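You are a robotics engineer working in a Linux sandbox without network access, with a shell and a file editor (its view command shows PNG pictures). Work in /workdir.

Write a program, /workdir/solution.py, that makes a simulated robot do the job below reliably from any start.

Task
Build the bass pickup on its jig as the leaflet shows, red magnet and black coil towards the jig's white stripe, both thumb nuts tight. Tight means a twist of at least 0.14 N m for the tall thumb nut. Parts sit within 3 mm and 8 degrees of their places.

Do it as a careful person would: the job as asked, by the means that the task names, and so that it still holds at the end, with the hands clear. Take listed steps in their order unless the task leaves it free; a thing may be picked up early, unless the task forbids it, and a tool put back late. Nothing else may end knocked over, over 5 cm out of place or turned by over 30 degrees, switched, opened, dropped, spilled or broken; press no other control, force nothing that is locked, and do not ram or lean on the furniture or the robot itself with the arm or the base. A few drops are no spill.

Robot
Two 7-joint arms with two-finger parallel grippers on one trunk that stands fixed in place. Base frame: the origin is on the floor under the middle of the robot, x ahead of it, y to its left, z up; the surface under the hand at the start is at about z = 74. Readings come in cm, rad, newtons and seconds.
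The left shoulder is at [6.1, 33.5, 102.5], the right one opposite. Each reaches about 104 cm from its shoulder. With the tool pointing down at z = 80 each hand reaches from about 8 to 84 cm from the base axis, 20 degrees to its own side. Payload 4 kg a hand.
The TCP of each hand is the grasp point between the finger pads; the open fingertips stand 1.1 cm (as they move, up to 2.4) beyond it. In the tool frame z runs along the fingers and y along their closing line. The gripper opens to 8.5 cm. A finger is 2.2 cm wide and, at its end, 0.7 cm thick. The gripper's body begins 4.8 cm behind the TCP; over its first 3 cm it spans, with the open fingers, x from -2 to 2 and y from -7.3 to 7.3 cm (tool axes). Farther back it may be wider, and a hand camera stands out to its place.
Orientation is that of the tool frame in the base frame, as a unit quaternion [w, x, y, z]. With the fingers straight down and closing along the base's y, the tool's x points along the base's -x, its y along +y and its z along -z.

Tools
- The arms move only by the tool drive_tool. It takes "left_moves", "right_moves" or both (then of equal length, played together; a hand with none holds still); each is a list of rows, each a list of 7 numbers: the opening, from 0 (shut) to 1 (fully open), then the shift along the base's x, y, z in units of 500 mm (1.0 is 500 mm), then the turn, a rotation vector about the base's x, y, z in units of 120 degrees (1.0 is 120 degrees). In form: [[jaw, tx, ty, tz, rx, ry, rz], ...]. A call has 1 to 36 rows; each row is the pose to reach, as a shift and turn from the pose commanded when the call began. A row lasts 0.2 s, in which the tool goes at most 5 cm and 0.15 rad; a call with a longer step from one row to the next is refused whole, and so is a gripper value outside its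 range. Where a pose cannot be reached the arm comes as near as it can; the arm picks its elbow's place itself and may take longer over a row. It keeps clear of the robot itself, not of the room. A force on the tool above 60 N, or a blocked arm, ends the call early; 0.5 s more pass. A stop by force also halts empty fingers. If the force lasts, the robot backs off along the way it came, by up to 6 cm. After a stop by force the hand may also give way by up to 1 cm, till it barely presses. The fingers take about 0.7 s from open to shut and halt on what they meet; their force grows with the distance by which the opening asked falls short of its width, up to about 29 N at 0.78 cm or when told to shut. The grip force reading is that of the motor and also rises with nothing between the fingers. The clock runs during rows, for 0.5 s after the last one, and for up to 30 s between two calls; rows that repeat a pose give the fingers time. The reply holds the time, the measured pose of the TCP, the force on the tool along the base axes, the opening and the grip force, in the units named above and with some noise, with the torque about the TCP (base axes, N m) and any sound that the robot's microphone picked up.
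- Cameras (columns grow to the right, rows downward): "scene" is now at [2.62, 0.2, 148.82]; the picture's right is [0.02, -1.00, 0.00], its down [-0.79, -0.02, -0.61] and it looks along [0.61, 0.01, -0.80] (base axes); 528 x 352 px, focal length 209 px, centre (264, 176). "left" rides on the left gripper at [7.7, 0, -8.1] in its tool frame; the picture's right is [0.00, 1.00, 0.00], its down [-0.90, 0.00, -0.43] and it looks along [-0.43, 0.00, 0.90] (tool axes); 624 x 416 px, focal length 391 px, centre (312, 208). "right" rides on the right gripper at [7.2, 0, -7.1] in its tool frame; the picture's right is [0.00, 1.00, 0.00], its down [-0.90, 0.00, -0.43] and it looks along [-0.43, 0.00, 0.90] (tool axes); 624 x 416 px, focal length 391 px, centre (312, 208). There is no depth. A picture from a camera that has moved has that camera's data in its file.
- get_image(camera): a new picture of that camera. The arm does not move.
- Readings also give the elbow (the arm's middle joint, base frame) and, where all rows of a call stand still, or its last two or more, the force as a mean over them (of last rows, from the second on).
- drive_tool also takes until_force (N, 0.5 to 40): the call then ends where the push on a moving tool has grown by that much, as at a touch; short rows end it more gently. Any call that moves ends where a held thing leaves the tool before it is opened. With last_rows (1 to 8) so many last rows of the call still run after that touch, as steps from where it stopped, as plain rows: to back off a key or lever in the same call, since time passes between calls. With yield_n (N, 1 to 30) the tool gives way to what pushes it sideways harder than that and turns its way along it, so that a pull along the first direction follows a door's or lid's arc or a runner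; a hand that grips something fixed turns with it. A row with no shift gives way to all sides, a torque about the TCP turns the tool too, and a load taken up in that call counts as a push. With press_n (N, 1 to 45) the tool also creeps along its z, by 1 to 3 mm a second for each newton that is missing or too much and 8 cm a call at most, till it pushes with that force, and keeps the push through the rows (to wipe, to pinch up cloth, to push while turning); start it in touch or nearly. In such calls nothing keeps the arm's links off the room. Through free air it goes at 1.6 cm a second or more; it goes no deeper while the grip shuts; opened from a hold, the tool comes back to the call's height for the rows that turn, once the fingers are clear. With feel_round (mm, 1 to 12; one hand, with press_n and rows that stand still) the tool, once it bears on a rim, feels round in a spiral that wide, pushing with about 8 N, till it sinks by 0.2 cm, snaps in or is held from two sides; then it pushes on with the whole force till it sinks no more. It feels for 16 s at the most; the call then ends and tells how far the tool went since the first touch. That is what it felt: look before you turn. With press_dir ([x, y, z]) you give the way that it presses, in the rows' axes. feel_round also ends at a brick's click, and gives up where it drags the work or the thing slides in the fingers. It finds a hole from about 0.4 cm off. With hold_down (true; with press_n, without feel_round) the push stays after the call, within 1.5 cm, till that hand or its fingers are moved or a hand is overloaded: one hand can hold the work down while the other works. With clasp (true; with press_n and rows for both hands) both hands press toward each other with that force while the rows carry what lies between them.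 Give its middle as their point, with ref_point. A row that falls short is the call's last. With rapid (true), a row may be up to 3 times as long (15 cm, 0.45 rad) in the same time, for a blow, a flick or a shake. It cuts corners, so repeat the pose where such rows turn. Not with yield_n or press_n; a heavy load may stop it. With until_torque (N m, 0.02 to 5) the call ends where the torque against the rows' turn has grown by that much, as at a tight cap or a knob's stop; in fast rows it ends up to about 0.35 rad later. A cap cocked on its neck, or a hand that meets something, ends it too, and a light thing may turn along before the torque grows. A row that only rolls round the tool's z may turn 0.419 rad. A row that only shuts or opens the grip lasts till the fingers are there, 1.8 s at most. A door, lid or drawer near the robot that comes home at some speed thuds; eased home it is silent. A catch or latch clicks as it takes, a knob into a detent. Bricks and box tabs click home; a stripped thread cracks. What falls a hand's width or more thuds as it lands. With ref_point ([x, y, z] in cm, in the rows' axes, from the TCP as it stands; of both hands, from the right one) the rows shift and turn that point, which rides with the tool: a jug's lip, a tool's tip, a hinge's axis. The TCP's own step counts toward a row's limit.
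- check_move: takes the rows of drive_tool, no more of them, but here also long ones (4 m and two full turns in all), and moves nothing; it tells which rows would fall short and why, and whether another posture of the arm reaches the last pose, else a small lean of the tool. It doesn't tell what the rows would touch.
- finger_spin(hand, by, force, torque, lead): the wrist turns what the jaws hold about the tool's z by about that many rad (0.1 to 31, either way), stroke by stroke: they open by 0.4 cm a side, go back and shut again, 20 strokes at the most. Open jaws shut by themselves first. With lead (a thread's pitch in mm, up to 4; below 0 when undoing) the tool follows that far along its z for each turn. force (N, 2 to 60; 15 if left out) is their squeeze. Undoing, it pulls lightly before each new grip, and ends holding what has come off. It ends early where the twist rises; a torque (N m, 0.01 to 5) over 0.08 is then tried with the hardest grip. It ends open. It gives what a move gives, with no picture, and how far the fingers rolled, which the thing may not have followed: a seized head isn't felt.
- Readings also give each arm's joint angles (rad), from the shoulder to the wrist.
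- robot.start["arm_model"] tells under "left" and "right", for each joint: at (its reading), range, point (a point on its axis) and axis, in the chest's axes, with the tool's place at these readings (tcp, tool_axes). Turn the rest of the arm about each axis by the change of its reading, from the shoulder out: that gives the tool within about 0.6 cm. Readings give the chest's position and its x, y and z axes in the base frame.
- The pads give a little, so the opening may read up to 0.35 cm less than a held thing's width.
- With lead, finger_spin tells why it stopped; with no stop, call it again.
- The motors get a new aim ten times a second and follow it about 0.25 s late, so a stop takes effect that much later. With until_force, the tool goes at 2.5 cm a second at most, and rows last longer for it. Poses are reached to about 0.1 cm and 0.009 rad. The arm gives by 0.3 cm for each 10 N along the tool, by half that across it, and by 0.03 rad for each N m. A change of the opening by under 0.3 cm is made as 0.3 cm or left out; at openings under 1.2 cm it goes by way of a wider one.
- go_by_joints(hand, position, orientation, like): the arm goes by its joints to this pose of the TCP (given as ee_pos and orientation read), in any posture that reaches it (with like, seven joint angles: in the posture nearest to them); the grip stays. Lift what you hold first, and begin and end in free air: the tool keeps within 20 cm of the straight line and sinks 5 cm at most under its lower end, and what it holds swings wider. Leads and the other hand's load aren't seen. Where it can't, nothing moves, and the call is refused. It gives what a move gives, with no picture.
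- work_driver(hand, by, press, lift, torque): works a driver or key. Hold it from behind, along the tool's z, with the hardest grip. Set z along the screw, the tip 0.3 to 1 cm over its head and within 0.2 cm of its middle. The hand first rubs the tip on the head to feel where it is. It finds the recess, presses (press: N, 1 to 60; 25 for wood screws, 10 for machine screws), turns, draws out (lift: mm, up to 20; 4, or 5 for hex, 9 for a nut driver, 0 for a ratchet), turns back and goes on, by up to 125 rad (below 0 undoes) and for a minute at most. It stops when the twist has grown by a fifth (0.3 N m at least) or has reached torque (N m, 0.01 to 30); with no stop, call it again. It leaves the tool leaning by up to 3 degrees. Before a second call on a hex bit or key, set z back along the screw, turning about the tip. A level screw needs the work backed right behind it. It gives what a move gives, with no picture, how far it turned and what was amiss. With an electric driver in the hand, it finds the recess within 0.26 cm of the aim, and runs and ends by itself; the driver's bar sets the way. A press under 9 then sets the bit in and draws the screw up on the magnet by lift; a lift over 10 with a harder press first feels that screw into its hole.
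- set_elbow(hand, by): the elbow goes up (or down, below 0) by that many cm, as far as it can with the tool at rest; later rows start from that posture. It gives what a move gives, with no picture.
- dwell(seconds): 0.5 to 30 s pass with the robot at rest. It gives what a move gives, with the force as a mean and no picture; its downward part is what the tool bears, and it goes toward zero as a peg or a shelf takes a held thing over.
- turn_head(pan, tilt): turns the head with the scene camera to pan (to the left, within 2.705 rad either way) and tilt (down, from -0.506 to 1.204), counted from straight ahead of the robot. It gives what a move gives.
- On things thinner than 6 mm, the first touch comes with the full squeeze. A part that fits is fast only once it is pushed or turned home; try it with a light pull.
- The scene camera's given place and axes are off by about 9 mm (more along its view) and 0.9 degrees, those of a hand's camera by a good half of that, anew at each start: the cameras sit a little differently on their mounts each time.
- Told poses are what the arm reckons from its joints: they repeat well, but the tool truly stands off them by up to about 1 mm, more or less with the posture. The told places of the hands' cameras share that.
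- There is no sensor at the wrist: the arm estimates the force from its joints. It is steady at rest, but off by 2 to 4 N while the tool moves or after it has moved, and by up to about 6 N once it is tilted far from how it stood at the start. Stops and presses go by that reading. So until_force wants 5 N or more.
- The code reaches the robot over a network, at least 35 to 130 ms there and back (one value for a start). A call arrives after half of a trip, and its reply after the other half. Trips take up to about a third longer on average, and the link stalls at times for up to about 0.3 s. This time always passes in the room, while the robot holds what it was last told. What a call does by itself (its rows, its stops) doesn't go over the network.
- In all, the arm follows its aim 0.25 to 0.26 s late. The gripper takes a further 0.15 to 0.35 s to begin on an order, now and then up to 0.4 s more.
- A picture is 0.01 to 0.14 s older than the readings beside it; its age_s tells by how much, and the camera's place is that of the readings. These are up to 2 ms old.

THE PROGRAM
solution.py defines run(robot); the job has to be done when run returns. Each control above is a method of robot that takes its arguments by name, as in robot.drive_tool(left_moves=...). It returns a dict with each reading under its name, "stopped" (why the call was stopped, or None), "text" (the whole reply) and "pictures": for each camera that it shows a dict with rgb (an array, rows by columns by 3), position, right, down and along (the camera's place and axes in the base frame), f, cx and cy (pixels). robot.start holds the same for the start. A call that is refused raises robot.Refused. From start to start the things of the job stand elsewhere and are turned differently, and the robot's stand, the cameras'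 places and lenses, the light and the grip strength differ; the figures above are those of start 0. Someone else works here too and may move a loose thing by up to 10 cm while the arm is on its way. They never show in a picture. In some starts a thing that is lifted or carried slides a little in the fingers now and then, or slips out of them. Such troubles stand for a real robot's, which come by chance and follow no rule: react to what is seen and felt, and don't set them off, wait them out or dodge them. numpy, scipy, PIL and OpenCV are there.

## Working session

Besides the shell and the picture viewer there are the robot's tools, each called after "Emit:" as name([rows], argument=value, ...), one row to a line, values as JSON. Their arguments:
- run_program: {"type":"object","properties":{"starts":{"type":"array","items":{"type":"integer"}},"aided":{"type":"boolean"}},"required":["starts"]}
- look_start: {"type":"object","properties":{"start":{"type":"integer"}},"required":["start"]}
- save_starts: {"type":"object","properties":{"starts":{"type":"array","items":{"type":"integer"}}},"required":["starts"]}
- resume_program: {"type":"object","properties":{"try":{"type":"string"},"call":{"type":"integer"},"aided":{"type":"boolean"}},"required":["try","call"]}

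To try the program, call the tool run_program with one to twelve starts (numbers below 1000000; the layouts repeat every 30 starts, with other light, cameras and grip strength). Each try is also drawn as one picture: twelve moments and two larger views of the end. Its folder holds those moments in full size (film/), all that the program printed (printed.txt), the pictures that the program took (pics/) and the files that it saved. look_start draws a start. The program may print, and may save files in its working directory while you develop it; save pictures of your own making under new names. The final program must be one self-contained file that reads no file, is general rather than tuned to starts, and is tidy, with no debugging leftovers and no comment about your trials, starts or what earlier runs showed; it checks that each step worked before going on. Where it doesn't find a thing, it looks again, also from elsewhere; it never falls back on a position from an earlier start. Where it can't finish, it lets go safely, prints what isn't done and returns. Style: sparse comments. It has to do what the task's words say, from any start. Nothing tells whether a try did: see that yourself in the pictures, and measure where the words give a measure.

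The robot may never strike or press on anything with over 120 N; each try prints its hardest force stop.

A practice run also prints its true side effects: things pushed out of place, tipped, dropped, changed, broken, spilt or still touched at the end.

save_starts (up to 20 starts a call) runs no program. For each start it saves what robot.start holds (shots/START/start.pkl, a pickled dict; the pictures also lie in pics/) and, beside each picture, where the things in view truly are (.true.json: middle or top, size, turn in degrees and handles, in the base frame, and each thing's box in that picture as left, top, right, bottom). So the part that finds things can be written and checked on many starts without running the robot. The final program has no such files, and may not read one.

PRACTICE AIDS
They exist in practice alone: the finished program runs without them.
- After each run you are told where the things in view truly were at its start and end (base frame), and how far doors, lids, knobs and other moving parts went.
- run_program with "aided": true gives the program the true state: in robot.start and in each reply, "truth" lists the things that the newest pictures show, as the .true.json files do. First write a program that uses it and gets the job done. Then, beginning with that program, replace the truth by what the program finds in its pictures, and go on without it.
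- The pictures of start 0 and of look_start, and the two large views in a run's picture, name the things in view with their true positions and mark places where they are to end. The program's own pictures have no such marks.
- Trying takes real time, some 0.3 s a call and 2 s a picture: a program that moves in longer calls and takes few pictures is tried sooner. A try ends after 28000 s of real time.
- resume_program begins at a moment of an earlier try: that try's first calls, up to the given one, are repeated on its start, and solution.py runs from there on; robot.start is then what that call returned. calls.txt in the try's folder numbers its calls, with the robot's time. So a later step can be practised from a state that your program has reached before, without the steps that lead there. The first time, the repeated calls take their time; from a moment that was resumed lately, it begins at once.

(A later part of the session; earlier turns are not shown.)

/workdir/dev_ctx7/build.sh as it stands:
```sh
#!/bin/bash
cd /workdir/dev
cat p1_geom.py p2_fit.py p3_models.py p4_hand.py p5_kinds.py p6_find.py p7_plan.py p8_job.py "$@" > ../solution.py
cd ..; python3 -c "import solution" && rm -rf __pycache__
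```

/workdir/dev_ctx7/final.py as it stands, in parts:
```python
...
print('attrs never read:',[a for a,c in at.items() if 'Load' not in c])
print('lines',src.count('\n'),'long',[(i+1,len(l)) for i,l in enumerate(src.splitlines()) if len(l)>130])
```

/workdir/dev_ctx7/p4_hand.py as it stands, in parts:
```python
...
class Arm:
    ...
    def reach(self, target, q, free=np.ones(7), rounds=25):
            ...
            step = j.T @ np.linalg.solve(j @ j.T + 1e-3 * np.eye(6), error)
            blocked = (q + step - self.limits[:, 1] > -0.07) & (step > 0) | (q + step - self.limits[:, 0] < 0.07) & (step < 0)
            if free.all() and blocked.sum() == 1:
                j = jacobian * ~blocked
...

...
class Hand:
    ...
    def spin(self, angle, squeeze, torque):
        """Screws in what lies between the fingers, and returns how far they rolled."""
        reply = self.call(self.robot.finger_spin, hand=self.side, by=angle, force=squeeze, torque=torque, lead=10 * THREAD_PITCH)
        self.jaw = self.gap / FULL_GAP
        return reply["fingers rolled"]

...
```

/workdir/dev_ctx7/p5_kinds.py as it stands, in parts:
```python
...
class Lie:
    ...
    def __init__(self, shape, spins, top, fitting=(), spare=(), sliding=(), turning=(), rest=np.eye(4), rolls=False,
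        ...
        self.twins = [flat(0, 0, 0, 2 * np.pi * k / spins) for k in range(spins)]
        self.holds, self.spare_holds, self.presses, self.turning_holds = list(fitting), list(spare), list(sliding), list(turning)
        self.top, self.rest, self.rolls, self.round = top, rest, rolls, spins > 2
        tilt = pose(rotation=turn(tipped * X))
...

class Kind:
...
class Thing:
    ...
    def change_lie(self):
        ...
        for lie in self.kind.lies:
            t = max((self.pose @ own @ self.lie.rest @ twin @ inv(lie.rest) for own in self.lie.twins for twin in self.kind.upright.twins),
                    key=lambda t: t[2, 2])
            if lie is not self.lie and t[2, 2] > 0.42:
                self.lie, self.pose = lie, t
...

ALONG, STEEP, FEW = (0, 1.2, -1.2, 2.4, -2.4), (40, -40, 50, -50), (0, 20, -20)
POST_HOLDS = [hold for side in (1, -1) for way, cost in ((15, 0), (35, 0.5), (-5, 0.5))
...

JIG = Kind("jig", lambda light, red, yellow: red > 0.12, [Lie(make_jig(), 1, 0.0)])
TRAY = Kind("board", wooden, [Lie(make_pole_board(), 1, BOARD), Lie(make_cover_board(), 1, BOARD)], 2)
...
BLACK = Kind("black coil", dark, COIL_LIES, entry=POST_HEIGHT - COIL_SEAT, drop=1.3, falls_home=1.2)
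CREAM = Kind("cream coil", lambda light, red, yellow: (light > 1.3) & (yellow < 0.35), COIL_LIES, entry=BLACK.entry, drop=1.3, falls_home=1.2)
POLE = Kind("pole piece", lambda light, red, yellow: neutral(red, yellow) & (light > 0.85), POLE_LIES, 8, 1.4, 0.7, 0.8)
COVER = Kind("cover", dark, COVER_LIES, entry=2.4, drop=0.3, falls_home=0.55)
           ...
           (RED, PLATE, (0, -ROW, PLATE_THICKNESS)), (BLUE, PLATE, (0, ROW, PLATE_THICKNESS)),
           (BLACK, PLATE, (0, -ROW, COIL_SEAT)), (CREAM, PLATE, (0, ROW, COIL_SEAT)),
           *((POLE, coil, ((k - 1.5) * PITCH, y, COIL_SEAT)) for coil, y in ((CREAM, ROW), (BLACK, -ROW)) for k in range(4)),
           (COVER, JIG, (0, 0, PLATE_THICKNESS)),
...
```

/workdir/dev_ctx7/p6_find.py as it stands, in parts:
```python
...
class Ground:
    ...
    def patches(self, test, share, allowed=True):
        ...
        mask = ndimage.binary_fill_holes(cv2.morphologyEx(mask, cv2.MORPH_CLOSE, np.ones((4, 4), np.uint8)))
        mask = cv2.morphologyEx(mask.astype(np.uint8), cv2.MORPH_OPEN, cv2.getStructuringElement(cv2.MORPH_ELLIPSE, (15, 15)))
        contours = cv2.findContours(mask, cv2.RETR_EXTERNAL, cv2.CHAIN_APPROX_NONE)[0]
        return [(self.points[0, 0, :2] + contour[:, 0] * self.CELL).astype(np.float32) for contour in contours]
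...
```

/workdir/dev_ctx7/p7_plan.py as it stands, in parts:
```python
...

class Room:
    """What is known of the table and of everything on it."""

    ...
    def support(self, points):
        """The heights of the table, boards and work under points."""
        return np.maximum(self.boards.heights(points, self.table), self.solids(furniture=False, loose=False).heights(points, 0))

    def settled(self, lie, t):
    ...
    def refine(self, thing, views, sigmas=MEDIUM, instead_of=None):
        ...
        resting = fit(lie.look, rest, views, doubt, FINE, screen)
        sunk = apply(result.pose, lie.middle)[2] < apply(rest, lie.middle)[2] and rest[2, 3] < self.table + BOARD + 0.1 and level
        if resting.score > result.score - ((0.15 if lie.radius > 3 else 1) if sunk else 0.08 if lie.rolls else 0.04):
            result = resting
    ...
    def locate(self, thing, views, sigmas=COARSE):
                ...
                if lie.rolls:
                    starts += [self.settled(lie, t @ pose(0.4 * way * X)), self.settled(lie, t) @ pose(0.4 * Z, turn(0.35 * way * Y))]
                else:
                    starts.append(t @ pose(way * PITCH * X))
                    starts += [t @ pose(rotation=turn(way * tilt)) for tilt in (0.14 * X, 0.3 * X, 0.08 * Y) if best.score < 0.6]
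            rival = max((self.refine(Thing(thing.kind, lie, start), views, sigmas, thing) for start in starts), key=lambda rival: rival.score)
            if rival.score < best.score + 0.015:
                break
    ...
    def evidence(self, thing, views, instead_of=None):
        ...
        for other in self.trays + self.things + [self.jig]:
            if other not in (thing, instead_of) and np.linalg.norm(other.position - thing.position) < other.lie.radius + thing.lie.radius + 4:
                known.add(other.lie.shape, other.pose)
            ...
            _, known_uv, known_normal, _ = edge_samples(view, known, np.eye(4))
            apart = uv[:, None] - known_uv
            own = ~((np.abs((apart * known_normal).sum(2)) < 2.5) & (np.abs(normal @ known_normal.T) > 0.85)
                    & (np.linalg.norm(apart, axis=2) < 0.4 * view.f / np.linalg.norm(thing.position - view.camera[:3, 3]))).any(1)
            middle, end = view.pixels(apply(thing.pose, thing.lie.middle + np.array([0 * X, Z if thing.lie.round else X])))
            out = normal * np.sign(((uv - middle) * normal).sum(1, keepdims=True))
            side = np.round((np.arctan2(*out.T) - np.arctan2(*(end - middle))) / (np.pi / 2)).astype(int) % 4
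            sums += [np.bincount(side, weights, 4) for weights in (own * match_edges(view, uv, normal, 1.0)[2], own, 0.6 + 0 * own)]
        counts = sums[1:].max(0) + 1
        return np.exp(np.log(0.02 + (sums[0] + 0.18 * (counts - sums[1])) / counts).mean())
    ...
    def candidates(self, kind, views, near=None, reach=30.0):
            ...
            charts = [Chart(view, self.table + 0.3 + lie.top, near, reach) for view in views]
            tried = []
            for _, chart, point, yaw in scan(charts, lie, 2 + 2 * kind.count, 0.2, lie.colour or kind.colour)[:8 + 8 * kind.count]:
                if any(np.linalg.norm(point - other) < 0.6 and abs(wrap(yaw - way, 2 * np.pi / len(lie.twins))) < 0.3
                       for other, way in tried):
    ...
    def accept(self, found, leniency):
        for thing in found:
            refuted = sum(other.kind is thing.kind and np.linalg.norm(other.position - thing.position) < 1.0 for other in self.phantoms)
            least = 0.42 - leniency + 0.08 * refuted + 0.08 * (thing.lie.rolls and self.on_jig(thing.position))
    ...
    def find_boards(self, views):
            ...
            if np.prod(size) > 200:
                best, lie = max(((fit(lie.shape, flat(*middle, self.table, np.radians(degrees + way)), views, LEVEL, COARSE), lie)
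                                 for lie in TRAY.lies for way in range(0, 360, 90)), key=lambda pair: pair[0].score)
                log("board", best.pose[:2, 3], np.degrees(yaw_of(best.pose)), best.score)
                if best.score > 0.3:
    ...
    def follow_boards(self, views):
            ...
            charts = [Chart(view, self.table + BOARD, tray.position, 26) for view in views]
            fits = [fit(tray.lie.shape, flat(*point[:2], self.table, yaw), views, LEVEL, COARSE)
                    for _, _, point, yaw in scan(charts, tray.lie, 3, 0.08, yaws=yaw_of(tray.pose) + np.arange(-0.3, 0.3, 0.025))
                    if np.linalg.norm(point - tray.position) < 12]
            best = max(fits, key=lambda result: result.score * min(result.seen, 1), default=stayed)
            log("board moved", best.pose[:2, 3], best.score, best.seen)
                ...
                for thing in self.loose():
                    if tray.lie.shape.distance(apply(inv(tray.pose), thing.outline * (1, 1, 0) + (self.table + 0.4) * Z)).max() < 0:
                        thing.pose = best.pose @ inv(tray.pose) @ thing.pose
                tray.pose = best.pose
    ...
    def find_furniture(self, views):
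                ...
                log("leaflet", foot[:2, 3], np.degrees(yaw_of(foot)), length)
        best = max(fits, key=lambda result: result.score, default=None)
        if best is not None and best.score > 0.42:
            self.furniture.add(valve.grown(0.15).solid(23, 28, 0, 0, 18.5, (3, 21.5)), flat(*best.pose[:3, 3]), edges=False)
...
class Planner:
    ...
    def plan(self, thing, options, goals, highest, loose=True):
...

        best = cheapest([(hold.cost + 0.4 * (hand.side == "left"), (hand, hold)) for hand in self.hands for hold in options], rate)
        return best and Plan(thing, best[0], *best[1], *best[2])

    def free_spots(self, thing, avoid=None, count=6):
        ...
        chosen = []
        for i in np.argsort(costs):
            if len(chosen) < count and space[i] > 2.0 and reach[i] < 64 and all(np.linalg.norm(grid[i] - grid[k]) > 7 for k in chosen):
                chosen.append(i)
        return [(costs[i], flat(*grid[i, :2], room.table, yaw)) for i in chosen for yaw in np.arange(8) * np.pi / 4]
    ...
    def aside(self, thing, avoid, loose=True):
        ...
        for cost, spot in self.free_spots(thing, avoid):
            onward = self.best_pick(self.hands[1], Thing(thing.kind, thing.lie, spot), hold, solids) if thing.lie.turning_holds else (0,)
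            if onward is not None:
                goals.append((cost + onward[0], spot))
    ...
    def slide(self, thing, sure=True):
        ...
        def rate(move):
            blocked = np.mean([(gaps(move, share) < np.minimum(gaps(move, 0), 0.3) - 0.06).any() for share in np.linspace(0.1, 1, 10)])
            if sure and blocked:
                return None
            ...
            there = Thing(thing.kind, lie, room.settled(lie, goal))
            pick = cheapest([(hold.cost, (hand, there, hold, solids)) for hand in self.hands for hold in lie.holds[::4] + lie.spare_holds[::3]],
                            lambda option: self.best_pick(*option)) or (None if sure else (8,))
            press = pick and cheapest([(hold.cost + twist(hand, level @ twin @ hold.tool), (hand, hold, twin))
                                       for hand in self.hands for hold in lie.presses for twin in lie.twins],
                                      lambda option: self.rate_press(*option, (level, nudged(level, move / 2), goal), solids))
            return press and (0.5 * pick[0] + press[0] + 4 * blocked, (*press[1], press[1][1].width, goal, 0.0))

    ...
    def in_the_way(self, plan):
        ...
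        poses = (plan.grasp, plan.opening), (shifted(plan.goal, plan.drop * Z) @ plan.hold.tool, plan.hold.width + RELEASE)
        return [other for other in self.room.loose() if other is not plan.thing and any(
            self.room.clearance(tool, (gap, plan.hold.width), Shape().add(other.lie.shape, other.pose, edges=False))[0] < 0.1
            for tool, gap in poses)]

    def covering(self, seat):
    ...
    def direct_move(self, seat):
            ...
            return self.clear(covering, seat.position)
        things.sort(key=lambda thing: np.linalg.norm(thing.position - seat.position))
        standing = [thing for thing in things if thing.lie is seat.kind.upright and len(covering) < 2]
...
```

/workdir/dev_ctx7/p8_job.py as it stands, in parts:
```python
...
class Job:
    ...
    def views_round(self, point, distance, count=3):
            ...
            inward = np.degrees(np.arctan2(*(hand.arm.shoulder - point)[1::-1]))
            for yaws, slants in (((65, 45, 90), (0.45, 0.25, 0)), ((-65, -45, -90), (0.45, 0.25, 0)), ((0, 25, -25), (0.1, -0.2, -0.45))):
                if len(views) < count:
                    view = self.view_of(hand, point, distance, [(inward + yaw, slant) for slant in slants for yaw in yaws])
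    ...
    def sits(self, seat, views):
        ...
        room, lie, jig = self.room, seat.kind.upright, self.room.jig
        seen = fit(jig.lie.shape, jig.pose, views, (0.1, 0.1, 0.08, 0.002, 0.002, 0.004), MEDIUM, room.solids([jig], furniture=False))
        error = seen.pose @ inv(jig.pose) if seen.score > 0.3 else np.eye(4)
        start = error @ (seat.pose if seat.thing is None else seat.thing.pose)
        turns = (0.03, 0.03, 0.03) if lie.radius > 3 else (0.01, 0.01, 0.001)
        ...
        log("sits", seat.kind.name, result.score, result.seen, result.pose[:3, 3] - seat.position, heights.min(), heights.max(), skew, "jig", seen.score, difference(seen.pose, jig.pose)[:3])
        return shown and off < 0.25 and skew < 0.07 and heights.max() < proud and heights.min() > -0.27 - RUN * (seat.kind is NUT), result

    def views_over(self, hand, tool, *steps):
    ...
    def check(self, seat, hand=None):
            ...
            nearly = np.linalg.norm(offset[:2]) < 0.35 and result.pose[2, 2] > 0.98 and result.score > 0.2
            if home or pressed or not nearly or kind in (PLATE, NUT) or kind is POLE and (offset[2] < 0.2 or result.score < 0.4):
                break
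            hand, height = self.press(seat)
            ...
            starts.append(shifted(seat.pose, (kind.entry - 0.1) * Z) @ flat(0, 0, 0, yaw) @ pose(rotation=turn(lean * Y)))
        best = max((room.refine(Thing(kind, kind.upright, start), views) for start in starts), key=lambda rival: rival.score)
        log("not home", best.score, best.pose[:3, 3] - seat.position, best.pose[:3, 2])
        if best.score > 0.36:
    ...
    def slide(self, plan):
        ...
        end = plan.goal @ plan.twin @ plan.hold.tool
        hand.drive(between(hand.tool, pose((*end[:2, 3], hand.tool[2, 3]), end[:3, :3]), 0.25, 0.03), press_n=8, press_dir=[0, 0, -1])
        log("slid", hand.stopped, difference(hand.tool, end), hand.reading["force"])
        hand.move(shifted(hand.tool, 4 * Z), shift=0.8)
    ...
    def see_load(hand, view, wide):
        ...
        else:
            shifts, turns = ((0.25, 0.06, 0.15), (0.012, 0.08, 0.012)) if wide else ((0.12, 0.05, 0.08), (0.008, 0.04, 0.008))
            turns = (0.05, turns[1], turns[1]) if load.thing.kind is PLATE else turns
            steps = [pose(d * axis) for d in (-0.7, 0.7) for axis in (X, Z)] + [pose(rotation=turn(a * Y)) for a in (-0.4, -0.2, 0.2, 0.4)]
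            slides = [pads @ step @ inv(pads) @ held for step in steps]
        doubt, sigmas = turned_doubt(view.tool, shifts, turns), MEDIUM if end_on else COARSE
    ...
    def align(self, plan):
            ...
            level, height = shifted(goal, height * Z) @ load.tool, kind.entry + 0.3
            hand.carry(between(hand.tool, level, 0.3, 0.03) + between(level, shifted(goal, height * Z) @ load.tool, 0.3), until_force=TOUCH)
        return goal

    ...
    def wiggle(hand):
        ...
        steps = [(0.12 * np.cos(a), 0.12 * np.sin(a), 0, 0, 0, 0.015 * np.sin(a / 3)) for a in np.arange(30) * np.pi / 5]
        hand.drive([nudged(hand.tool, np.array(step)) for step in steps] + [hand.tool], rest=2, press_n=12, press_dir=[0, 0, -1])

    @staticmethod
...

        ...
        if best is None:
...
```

```bash
cd /workdir; python3 - <<'E'
import sys; sys.path.insert(0,'/workdir/dev')
from sub import *
P4,P5,P6,P7,P8='p4_hand.py','p5_kinds.py','p6_find.py','p7_plan.py','p8_job.py'
sub(P4,'''            blocked = (q + step - self.limits[:, 1] > -0.07) & (step > 0) | (q + step - self.limits[:, 0] < 0.07) & (step < 0)
''','''            blocked = np.where(step > 0, self.limits[:, 1] - q - step, q + step - self.limits[:, 0]) < 0.07
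''')
sub(P4,'''        reply = self.call(self.robot.finger_spin, hand=self.side, by=angle, force=squeeze, torque=torque, lead=10 * THREAD_PITCH)
''','''        reply = self.call(self.robot.finger_spin, hand=self.side, by=angle, force=squeeze, torque=torque,
                          lead=10 * THREAD_PITCH)
''')
sub(P5,'''        self.holds, self.spare_holds, self.presses, self.turning_holds = list(fitting), list(spare), list(sliding), list(turning)
''','''        self.holds, self.spare_holds, self.presses, self.turning_holds = map(list, (fitting, spare, sliding, turning))
''')
sub(P5,'''            t = max((self.pose @ own @ self.lie.rest @ twin @ inv(lie.rest) for own in self.lie.twins for twin in self.kind.upright.twins),
                    key=lambda t: t[2, 2])
''','''            t = max((self.pose @ own @ self.lie.rest @ twin @ inv(lie.rest)
                     for own in self.lie.twins for twin in self.kind.upright.twins), key=lambda t: t[2, 2])
''')
between(P5,'''ALONG, STEEP, FEW =''','''JIG = Kind(''','''ALONG, STEEP, FEW, SOME = (0, 1.2, -1.2, 2.4, -2.4), (40, -40, 50, -50), (0, 20, -20), (0, 10, -10, 20, -20)
POST_HOLDS = [hold for side in (1, -1) for way, cost in ((15, 0), (35, 0.5), (-5, 0.5))
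              for hold in holds(0.38, 1.9, (0.6, 1.2), (POST,), SOME, (side * way + 90, side * way - 90),
                                side * ROW, cost=cost)]
END_HOLDS = holds(7.4, 0.7, (0.2, 0.5), (0,), yaws=(90,), cost=1.5)
PLATE_LIES = [Lie(make_plate(), 2, 0.15, fitting=POST_HOLDS, sliding=presses(3, 0.4))]
MAGNET_LIES = [
    Lie(make_magnet(), 2, 1.0,
        fitting=holds(1.08, 0.8, (0.4, 0.2, 0.55), ALONG),
        spare=END_HOLDS + holds(1.08, 0.7, (0.2,), ALONG, STEEP, cost=2),
        sliding=presses(3, 1.0)),
    Lie(make_magnet(), 2, 1.08, rest=on_side(1.08, 1.0), tipped=0.47,
        fitting=holds(1.0, 0.8, (0.4, 0.2, 0.55), ALONG),
        spare=END_HOLDS,
        sliding=presses(3, 1.08),
        turning=holds(7.4, 0.6, (0.14,), (0,), (10, 14), (90,), -0.5))]
COIL_LIES = [
    Lie(make_coil(), 2, 1.4,
        fitting=holds(2.15, 1.1, (0.5, 0.8), ALONG),
        spare=holds(2.15, 0.9, (0.3,), ALONG, STEEP, cost=2)
        + holds(2.3, 0.9, (0.6,), (0, 2, -2), FEW, rolls=(11, -11), cost=2.5),
        sliding=presses(3, 1.4, (0, 1.9, -1.9))),
    Lie(make_coil(), 2, 2.15, rest=on_side(2.15, 1.4), look=make_spool(), tipped=0.8, colour=coppery,
        fitting=holds(1.4, 1.8, (1.2, 0.8), ALONG),
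        spare=holds(1.4, 1.7, (1.0,), ALONG, STEEP, cost=2),
        sliding=presses(0, 2.15),
        turning=holds(1.4, 1.8, (1.25,), ALONG[:3], FEW))]
COVER_LIES = [
    Lie(make_cover(), 2, 3.28,
        fitting=holds(5.0, 2.4, (1.2, 2.0), ALONG),
        spare=holds(5.2, 2.2, (1.4,), (0, 2, -2), FEW, rolls=(10, -10), cost=2.5),
        sliding=presses(3, 3.28)),
    Lie(make_cover(), 1, 5.0, rest=on_side(5.0, 3.28), tipped=0.6,
        fitting=holds(3.28, 4.7, (3.6,), ALONG, yaws=(0, 180)),
        sliding=presses(3, 5.0),
        turning=holds(3.28, 4.7, (3.6,), (0,), FEW, (0, 180)))]
POLE_LIES = [
    Lie(make_pole(), 24, 2.4,
        fitting=holds(0.94, 2.1, (1.5,), (0,), SOME),
        spare=holds(0.94, 1.9, (1.2,), (0,), (30, 40), cost=1.5)
        + holds(0.94, 2.25, (1.9,), (0,), (0, 20, -20, 40, -40), cost=2.5)),
    Lie(make_pole(), 2, 0.7, rest=pose((-1.2, 0, 0.47), turn(np.pi / 2 * Y)), rolls=True, look=make_glint(),
        fitting=holds(0.94, 0.47, (0.12,), (0, 0.6, -0.6)),
        spare=holds(2.4, 0.47, (0.15, 0.35), (0,), yaws=(90,), cost=1.0)
        + holds(0.94, 0.47, (0.12,), (0, 0.6, -0.6), STEEP, cost=2),
        sliding=presses(0, 0.94),
        turning=holds(0.94, 0.47, (0.1,), (0.55,), (-48, -52)))]
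NUT_LIES = [
    Lie(make_nut(), 24, 4.58,
        fitting=holds(1.96, 4.1, (3.5,), (0,), (0,)),
        spare=holds(1.96, 4.0, (3.2,), (0,), (15, 30), cost=1.0)),
    Lie(make_nut(), 1, 0.9, rest=pose((-2.3, 0, 0.455), turn(1.422 * Y)), rolls=True,
        fitting=holds(1.96, 1.05, (0.25, 0.6), (1.7, 2.3), yaws=(0, 180)),
        spare=holds(1.96, 1.05, (0.25,), (1.7,), STEEP, (0, 180), cost=2)
        + holds(1.96, 1.05, (0.6,), (1.7,), (0, 20, -20, 35, -35), (0, 180), rolls=(15, -15), cost=1.5)
        + holds(0.92, 0.62, (0.15,), (-1.1, -1.8), yaws=(0, 180), cost=2)
        + holds(4.58, 0.8, (0.62,), (0,), yaws=(90,), rolls=(-8.5,), cost=1.5)
        + holds(4.58, 0.8, (0.62,), (0,), yaws=(-90,), rolls=(8.5,), cost=1.5),
        sliding=holds(0, 2.05, (2.05,), (1.5,), (0, 20, 35), range(0, 360, 45)),
        turning=holds(1.96, 1.05, (0.2,), (1.7,), (-44, -50, -38)))]

''')
sub(P5,'''(yellow < 0.35), COIL_LIES, entry=BLACK.entry''','''(yellow < 0.35), COIL_LIES,
             entry=BLACK.entry''')
sub(P5,'''COIL_SEAT)) for coil, y in''','''COIL_SEAT))
             for coil, y in''')
sub(P6,'''        mask = cv2.morphologyEx(mask.astype(np.uint8), cv2.MORPH_OPEN, cv2.getStructuringElement(cv2.MORPH_ELLIPSE, (15, 15)))
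''','''        disc = cv2.getStructuringElement(cv2.MORPH_ELLIPSE, (15, 15))
        mask = cv2.morphologyEx(mask.astype(np.uint8), cv2.MORPH_OPEN, disc)
''')
sub(P7,'''        return np.maximum(self.boards.heights(points, self.table), self.solids(furniture=False, loose=False).heights(points, 0))
''','''        work = self.solids(furniture=False, loose=False)
        return np.maximum(self.boards.heights(points, self.table), work.heights(points, 0))
''')
sub(P7,'''        sunk = apply(result.pose, lie.middle)[2] < apply(rest, lie.middle)[2] and rest[2, 3] < self.table + BOARD + 0.1 and level
''','''        grounded = level and rest[2, 3] < self.table + BOARD + 0.1
        sunk = grounded and apply(result.pose, lie.middle)[2] < apply(rest, lie.middle)[2]
''')
sub(P7,'''                    starts += [self.settled(lie, t @ pose(0.4 * way * X)), self.settled(lie, t) @ pose(0.4 * Z, turn(0.35 * way * Y))]
                else:
                    starts.append(t @ pose(way * PITCH * X))
                    starts += [t @ pose(rotation=turn(way * tilt)) for tilt in (0.14 * X, 0.3 * X, 0.08 * Y) if best.score < 0.6]
            rival = max((self.refine(Thing(thing.kind, lie, start), views, sigmas, thing) for start in starts), key=lambda rival: rival.score)
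''','''                    starts.append(self.settled(lie, t @ pose(0.4 * way * X)))
                    starts.append(self.settled(lie, t) @ pose(0.4 * Z, turn(0.35 * way * Y)))
                else:
                    starts.append(t @ pose(way * PITCH * X))
                    if best.score < 0.6:
                        starts += [t @ pose(rotation=turn(way * tilt)) for tilt in (0.14 * X, 0.3 * X, 0.08 * Y)]
            rival = surest(self.refine(Thing(thing.kind, lie, start), views, sigmas, thing) for start in starts)
''')
sub(P7,'''class Room:
''','''def surest(guesses):
    return max(guesses, key=lambda guess: guess.score, default=None)


def apart(thing, other):
    return np.linalg.norm(thing.position - other.position)


class Room:
''')
sub(P7,'''        best = max(fits, key=lambda result: result.score, default=None)
''','''        best = surest(fits)
''')
sub(P7,'''np.linalg.norm(other.position - thing.position) < other.lie.radius''','''apart(thing, other) < other.lie.radius''')
sub(P7,'''            apart = uv[:, None] - known_uv
            own = ~((np.abs((apart * known_normal).sum(2)) < 2.5) & (np.abs(normal @ known_normal.T) > 0.85)
                    & (np.linalg.norm(apart, axis=2) < 0.4 * view.f / np.linalg.norm(thing.position - view.camera[:3, 3]))).any(1)
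''','''            offsets, scale = uv[:, None] - known_uv, view.f / np.linalg.norm(thing.position - view.camera[:3, 3])
            own = ~((np.abs((offsets * known_normal).sum(2)) < 2.5) & (np.abs(normal @ known_normal.T) > 0.85)
                    & (np.linalg.norm(offsets, axis=2) < 0.4 * scale)).any(1)
''')
sub(P7,'''            sums += [np.bincount(side, weights, 4) for weights in (own * match_edges(view, uv, normal, 1.0)[2], own, 0.6 + 0 * own)]
''','''            matched = own * match_edges(view, uv, normal, 1.0)[2]
            sums += [np.bincount(side, weights, 4) for weights in (matched, own, np.full(len(own), 0.6))]
''')
sub(P7,'''            tried = []
            for _, chart, point, yaw in scan(charts, lie, 2 + 2 * kind.count, 0.2, lie.colour or kind.colour)[:8 + 8 * kind.count]:
''','''            hits, tried = scan(charts, lie, 2 + 2 * kind.count, 0.2, lie.colour or kind.colour), []
            for _, chart, point, yaw in hits[:8 + 8 * kind.count]:
''')
sub(P7,'''np.linalg.norm(other.position - thing.position) < 1.0''','''apart(thing, other) < 1.0''')
sub(P7,'''            if self.missing(kind) and len(tried) < 4 and guess.score > 0.15 and guess not in self.things and not self.crowded(guess) \\
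                    and all(np.linalg.norm(guess.position - place) > 2.5 for place in tried):
                tried.append(guess.position)
''','''            fresh = guess not in self.things and all(apart(guess, other) > 2.5 for other in tried)
            if self.missing(kind) and len(tried) < 4 and guess.score > 0.15 and fresh and not self.crowded(guess):
                tried.append(guess)
''')
sub(P7,'''                best, lie = max(((fit(lie.shape, flat(*middle, self.table, np.radians(degrees + way)), views, LEVEL, COARSE), lie)
                                 for lie in TRAY.lies for way in range(0, 360, 90)), key=lambda pair: pair[0].score)
''','''                starts = [flat(*middle, self.table, np.radians(degrees + way)) for way in range(0, 360, 90)]
                fits = [(fit(lie.shape, start, views, LEVEL, COARSE), lie) for lie in TRAY.lies for start in starts]
                best, lie = max(fits, key=lambda pair: pair[0].score)
''')
sub(P7,'''            fits = [fit(tray.lie.shape, flat(*point[:2], self.table, yaw), views, LEVEL, COARSE)
                    for _, _, point, yaw in scan(charts, tray.lie, 3, 0.08, yaws=yaw_of(tray.pose) + np.arange(-0.3, 0.3, 0.025))
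                    if np.linalg.norm(point - tray.position) < 12]
''','''            hits = scan(charts, tray.lie, 3, 0.08, yaws=yaw_of(tray.pose) + np.arange(-0.3, 0.3, 0.025))
            fits = [fit(tray.lie.shape, flat(*point[:2], self.table, yaw), views, LEVEL, COARSE)
                    for _, _, point, yaw in hits if np.linalg.norm(point - tray.position) < 12]
''')
sub(P7,'''                    if tray.lie.shape.distance(apply(inv(tray.pose), thing.outline * (1, 1, 0) + (self.table + 0.4) * Z)).max() < 0:
''','''                    footprint = thing.outline * (1, 1, 0) + (self.table + 0.4) * Z
                    if tray.lie.shape.distance(apply(inv(tray.pose), footprint)).max() < 0:
''')
sub(P7,'''        best = cheapest([(hold.cost + 0.4 * (hand.side == "left"), (hand, hold)) for hand in self.hands for hold in options], rate)
''','''        best = cheapest([(hold.cost + 0.4 * (hand.side == "left"), (hand, hold))
                         for hand in self.hands for hold in options], rate)
''')
sub(P7,'''        for i in np.argsort(costs):
            if len(chosen) < count and space[i] > 2.0 and reach[i] < 64 and all(np.linalg.norm(grid[i] - grid[k]) > 7 for k in chosen):
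''','''        usable = (space > 2.0) & (reach < 64)
        for i in np.argsort(costs):
            if len(chosen) < count and usable[i] and all(np.linalg.norm(grid[i] - grid[k]) > 7 for k in chosen):
''')
sub(P7,'''            onward = self.best_pick(self.hands[1], Thing(thing.kind, thing.lie, spot), hold, solids) if thing.lie.turning_holds else (0,)
''','''            there = Thing(thing.kind, thing.lie, spot)
            onward = self.best_pick(self.hands[1], there, hold, solids) if thing.lie.turning_holds else (0,)
''')
sub(P7,'''            blocked = np.mean([(gaps(move, share) < np.minimum(gaps(move, 0), 0.3) - 0.06).any() for share in np.linspace(0.1, 1, 10)])
''','''            least = np.minimum(gaps(move, 0), 0.3) - 0.06
            blocked = np.mean([(gaps(move, share) < least).any() for share in np.linspace(0.1, 1, 10)])
''')
sub(P7,'''            pick = cheapest([(hold.cost, (hand, there, hold, solids)) for hand in self.hands for hold in lie.holds[::4] + lie.spare_holds[::3]],
''','''            pick = cheapest([(hold.cost, (hand, there, hold, solids))
                             for hand in self.hands for hold in lie.holds[::4] + lie.spare_holds[::3]],
''')
sub(P7,'''            press = pick and cheapest([(hold.cost + twist(hand, level @ twin @ hold.tool), (hand, hold, twin))
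                                       for hand in self.hands for hold in lie.presses for twin in lie.twins],
                                      lambda option: self.rate_press(*option, (level, nudged(level, move / 2), goal), solids))
''','''            track = level, nudged(level, move / 2), goal
            press = pick and cheapest([(hold.cost + twist(hand, level @ twin @ hold.tool), (hand, hold, twin))
                                       for hand in self.hands for hold in lie.presses for twin in lie.twins],
                                      lambda option: self.rate_press(*option, track, solids))
''')
sub(P7,'''        return [other for other in self.room.loose() if other is not plan.thing and any(
            self.room.clearance(tool, (gap, plan.hold.width), Shape().add(other.lie.shape, other.pose, edges=False))[0] < 0.1
            for tool, gap in poses)]
''','''
        def meets(other):
            solid = Shape().add(other.lie.shape, other.pose, edges=False)
            return any(self.room.clearance(tool, (gap, plan.hold.width), solid)[0] < 0.1 for tool, gap in poses)

        return [other for other in self.room.loose() if other is not plan.thing and meets(other)]
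''')
sub(P7,'''key=lambda thing: np.linalg.norm(thing.position - seat.position))''','''key=lambda thing: apart(thing, seat))''')
sub(P8,'''(0.45, 0.25, 0)), ((0, 25, -25)''','''(0.45, 0.25, 0)),
                                 ((0, 25, -25)''')
sub(P8,'''        seen = fit(jig.lie.shape, jig.pose, views, (0.1, 0.1, 0.08, 0.002, 0.002, 0.004), MEDIUM, room.solids([jig], furniture=False))
''','''        seen = fit(jig.lie.shape, jig.pose, views, (0.1, 0.1, 0.08, 0.002, 0.002, 0.004), MEDIUM,
                   room.solids([jig], furniture=False))
''')
sub(P8,'''        return shown and off < 0.25 and skew < 0.07 and heights.max() < proud and heights.min() > -0.27 - RUN * (seat.kind is NUT), result
''','''        level = heights.max() < proud and heights.min() > -0.27 - RUN * (seat.kind is NUT)
        return shown and off < 0.25 and skew < 0.07 and level, result
''')
sub(P8,'''            if home or pressed or not nearly or kind in (PLATE, NUT) or kind is POLE and (offset[2] < 0.2 or result.score < 0.4):
''','''            pressable = offset[2] >= 0.2 and result.score >= 0.4 if kind is POLE else kind not in (PLATE, NUT)
            if home or pressed or not (nearly and pressable):
''')
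sub(P8,'''        best = max((room.refine(Thing(kind, kind.upright, start), views) for start in starts), key=lambda rival: rival.score)
''','''        best = surest(room.refine(Thing(kind, kind.upright, start), views) for start in starts)
''')
sub(P8,'''        hand.drive(between(hand.tool, pose((*end[:2, 3], hand.tool[2, 3]), end[:3, :3]), 0.25, 0.03), press_n=8, press_dir=[0, 0, -1])
''','''        end[2, 3] = hand.tool[2, 3]
        hand.drive(between(hand.tool, end, 0.25, 0.03), press_n=8, press_dir=[0, 0, -1])
''')
sub(P8,'''            shifts, turns = ((0.25, 0.06, 0.15), (0.012, 0.08, 0.012)) if wide else ((0.12, 0.05, 0.08), (0.008, 0.04, 0.008))
''','''            shifts = (0.25, 0.06, 0.15) if wide else (0.12, 0.05, 0.08)
            turns = (0.012, 0.08, 0.012) if wide else (0.008, 0.04, 0.008)
''')
sub(P8,'''for axis in (X, Z)] + [pose(rotation''','''for axis in (X, Z)]
            steps += [pose(rotation''')
sub(P8,'''            hand.carry(between(hand.tool, level, 0.3, 0.03) + between(level, shifted(goal, height * Z) @ load.tool, 0.3), until_force=TOUCH)
''','''            lower = shifted(goal, height * Z) @ load.tool
            hand.carry(between(hand.tool, level, 0.3, 0.03) + between(level, lower, 0.3), until_force=TOUCH)
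''')
sub(P8,'''        hand.drive([nudged(hand.tool, np.array(step)) for step in steps] + [hand.tool], rest=2, press_n=12, press_dir=[0, 0, -1])
''','''        path = [nudged(hand.tool, np.array(step)) for step in steps] + [hand.tool]
        hand.drive(path, rest=2, press_n=12, press_dir=[0, 0, -1])
''')
sub(P8,'''        options = [(twist(hand, tool) + 0.6 * (hand is self.left), (hand, tool)) for hand in self.hands
                   for tool in (shifted(place @ twin @ hold, height * Z) for twin in seat.kind.upright.twins[::3] + [flat(0, 0, 0, np.pi)])]
''','''        tools = [place @ twin @ hold for twin in seat.kind.upright.twins[::3] + [flat(0, 0, 0, np.pi)]]
        options = [(twist(hand, tool) + 0.6 * (hand is self.left), (hand, tool)) for hand in self.hands for tool in tools]
''')
sub(P8,'''    def reach_for(self, seat, hold, height):
        """A hand, and its pose, for a hold on a seated part that stands so much above its seat."""''','''    def reach_for(self, seat, hold):
        """A hand, and its pose, for a hold on a seated part."""''')
sub(P8,'''tip(0)), 0), 0)''','''tip(0)), 0))''')
sub(P8,'''self.reach_for(seat, hold.tool, 0)''','''self.reach_for(seat, hold.tool)''')
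sub(P8,'''        hand.drive(between(hand.tool, shifted(tool, 1.5 * Z), 0.4) + between(shifted(tool, 1.5 * Z), shifted(tool, -0.6 * Z), 0.1),
                   until_force=10)
''','''        over = shifted(tool, 1.5 * Z)
        hand.drive(between(hand.tool, over, 0.4) + between(over, shifted(tool, -0.6 * Z), 0.1), until_force=10)
''')
sub(P8,'''            hand.carry(between(hand.tool, shifted(hand.tool, (self.room.table - hand.tool[2, 3]) * Z), 0.3), until_force=TOUCH)
''','''            down = shifted(hand.tool, (self.room.table - hand.tool[2, 3]) * Z)
            hand.carry(between(hand.tool, down, 0.3), until_force=TOUCH)
''')
E
sed -i 's/len(l)>130/len(l)>124/' dev/final.py; python3 dev/final.py; dev/build.sh harness.py; (OMP_NUM_THREADS=1 timeout 560 python3 dev/sim.py 0 1 6 20 24 28 > /tmp/s1.txt 2>&1 & cat > /tmp/t6.py <<'E'
import sys; sys.path.insert(0,'/workdir/dev')
from off import *
import solution
for n in (0,5,8,17,21):
    job,views=resurvey(n); solution._print(n,len(job.room.things),len(job.room.trays),len(job.room.furniture.solids),compare(job,n))
E
OMP_NUM_THREADS=1 timeout 560 python3 /tmp/t6.py; wait); cat /tmp/s1.txt
```

```text
unused in wooden {'light'}
unused in brassy {'light'}
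unused in coppery {'yellow'}
once: [] []
attrs never read: []
lines 2294 long []
0 16 2 5 []
5 16 2 5 []
8 16 2 5 []
17 16 2 5 []
21 16 2 5 []
0 T27 blac DRAG[ 0.3 -6.   0. ] r c1.3 l0 w3.0 t11; crea  r c2.1 l20 w2.1 t6; thum ASIDE r c3.9 l22 w4.6; thum ASIDE r c1.0 l0 w2.0
1 T18 red  ASIDE l c2.5 l0 w1.0; red  TURN r c1.0 l10 w7.4; crea  r c1.2 l0 w2.1 t6
6 T17 pole ASIDE r c0.8 l0 w0.9; pole TURN r c0.4 l48 w0.9; thum ASIDE r c3.2 l30 w2.0
20 T20 crea DRAG[-1.1  5.9  0.6] r c2.6 l15 w3.0; crea  r c1.2 l0 w2.1 t7; thum ASIDE r c2.4 l10 w2.0 t6
24 T38 blue ASIDE r c4.0 l50 w1.1 t7; blac DRAG[-0.2 -3.  -0.6] r c3.1 l15 w3.0; blac  r c3.0 l30 w2.1 t13; crea  r c1.7 l0 w2.1 t10; pole TURN r c1.0 l48 w0.9
28 T42 crea  r c2.4 l0 w2.1 t30; pole TURN r c1.6 l48 w0.9; thum ASIDE r c2.4 l9 w4.6 t6
```

```bash
cd /workdir && python3 dev/final.py && python3 -c "import solution" && rm -rf __pycache__ && wc -l solution.py && head -60 solution.py
```

```text
unused in wooden {'light'}
unused in brassy {'light'}
unused in coppery {'yellow'}
once: [] []
attrs never read: []
lines 2294 long []
2294 solution.py
"""Builds the bass pickup on its jig. Lengths are in cm, poses are 4 x 4 matrices."""
import bisect
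import collections
import contextlib
import functools
import itertools

import cv2
import numpy as np
from scipy import fft, ndimage, optimize
from scipy.spatial.transform import Rotation

X, Y, Z = np.eye(3)
SIDES = ("left", "right")


# ---------------------------------------------------------------- geometry

def unit(v):
    v = np.asarray(v, float)
    return v / (np.linalg.norm(v, axis=-1, keepdims=True) + 1e-12)


def turn(vector):
    return cv2.Rodrigues(np.asarray(vector, float))[0]


def turn_of(rotation):
    return Rotation.from_matrix(rotation[:3, :3]).as_rotvec()


def pose(position=(0, 0, 0), rotation=None):
    t = np.eye(4)
    t[:3, 3] = position
    if rotation is not None:
        t[:3, :3] = rotation
    return t


def flat(x, y, z, yaw=0.0):
    return pose((x, y, z), turn(yaw * Z))


def inv(t):
    return pose(-t[:3, :3].T @ t[:3, 3], t[:3, :3].T)


def apply(t, points):
    return np.asarray(points, float) @ t[:3, :3].T + t[:3, 3]


def shifted(t, by):
    return pose(t[:3, 3] + by, t[:3, :3])


def nudged(t, step):
    """The pose moved by step[:3] and turned about its own origin by step[3:]."""
    return pose(t[:3, 3] + step[:3], turn(step[3:]) @ t[:3, :3])
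```

```bash
cd /workdir && cp solution.py dev/final_v1.py && grep -n "log(\|truth\|open(" solution.py | head; grep -n "print(" solution.py
```

```text
234:        greys = self.sample[np.abs(np.diff(np.log(self.sample / self.hand.grey))).max(1) < 0.09]
275:        level = np.log((rgb[..., :3] + 3) / self.hand.grey)
303:    hue = np.diff(np.log(sample))
925:    rough = cv2.morphologyEx(np.log(light + 0.1), cv2.MORPH_GRADIENT, np.ones((5, 5))) > 0.22
1309:        return np.exp(np.log(0.02 + (sums[0] + 0.18 * (counts - sums[1])) / counts).mean())
2193:        print(f"{trouble}; looking again")
2267:                print(f"{trouble}; looking again")
2286:        print(f"Stopped: {trouble}")
2294:    print("Not done: " + ", ".join(undone or ["the whole job"]) if undone or not job.seats else "The pickup is built.")
```

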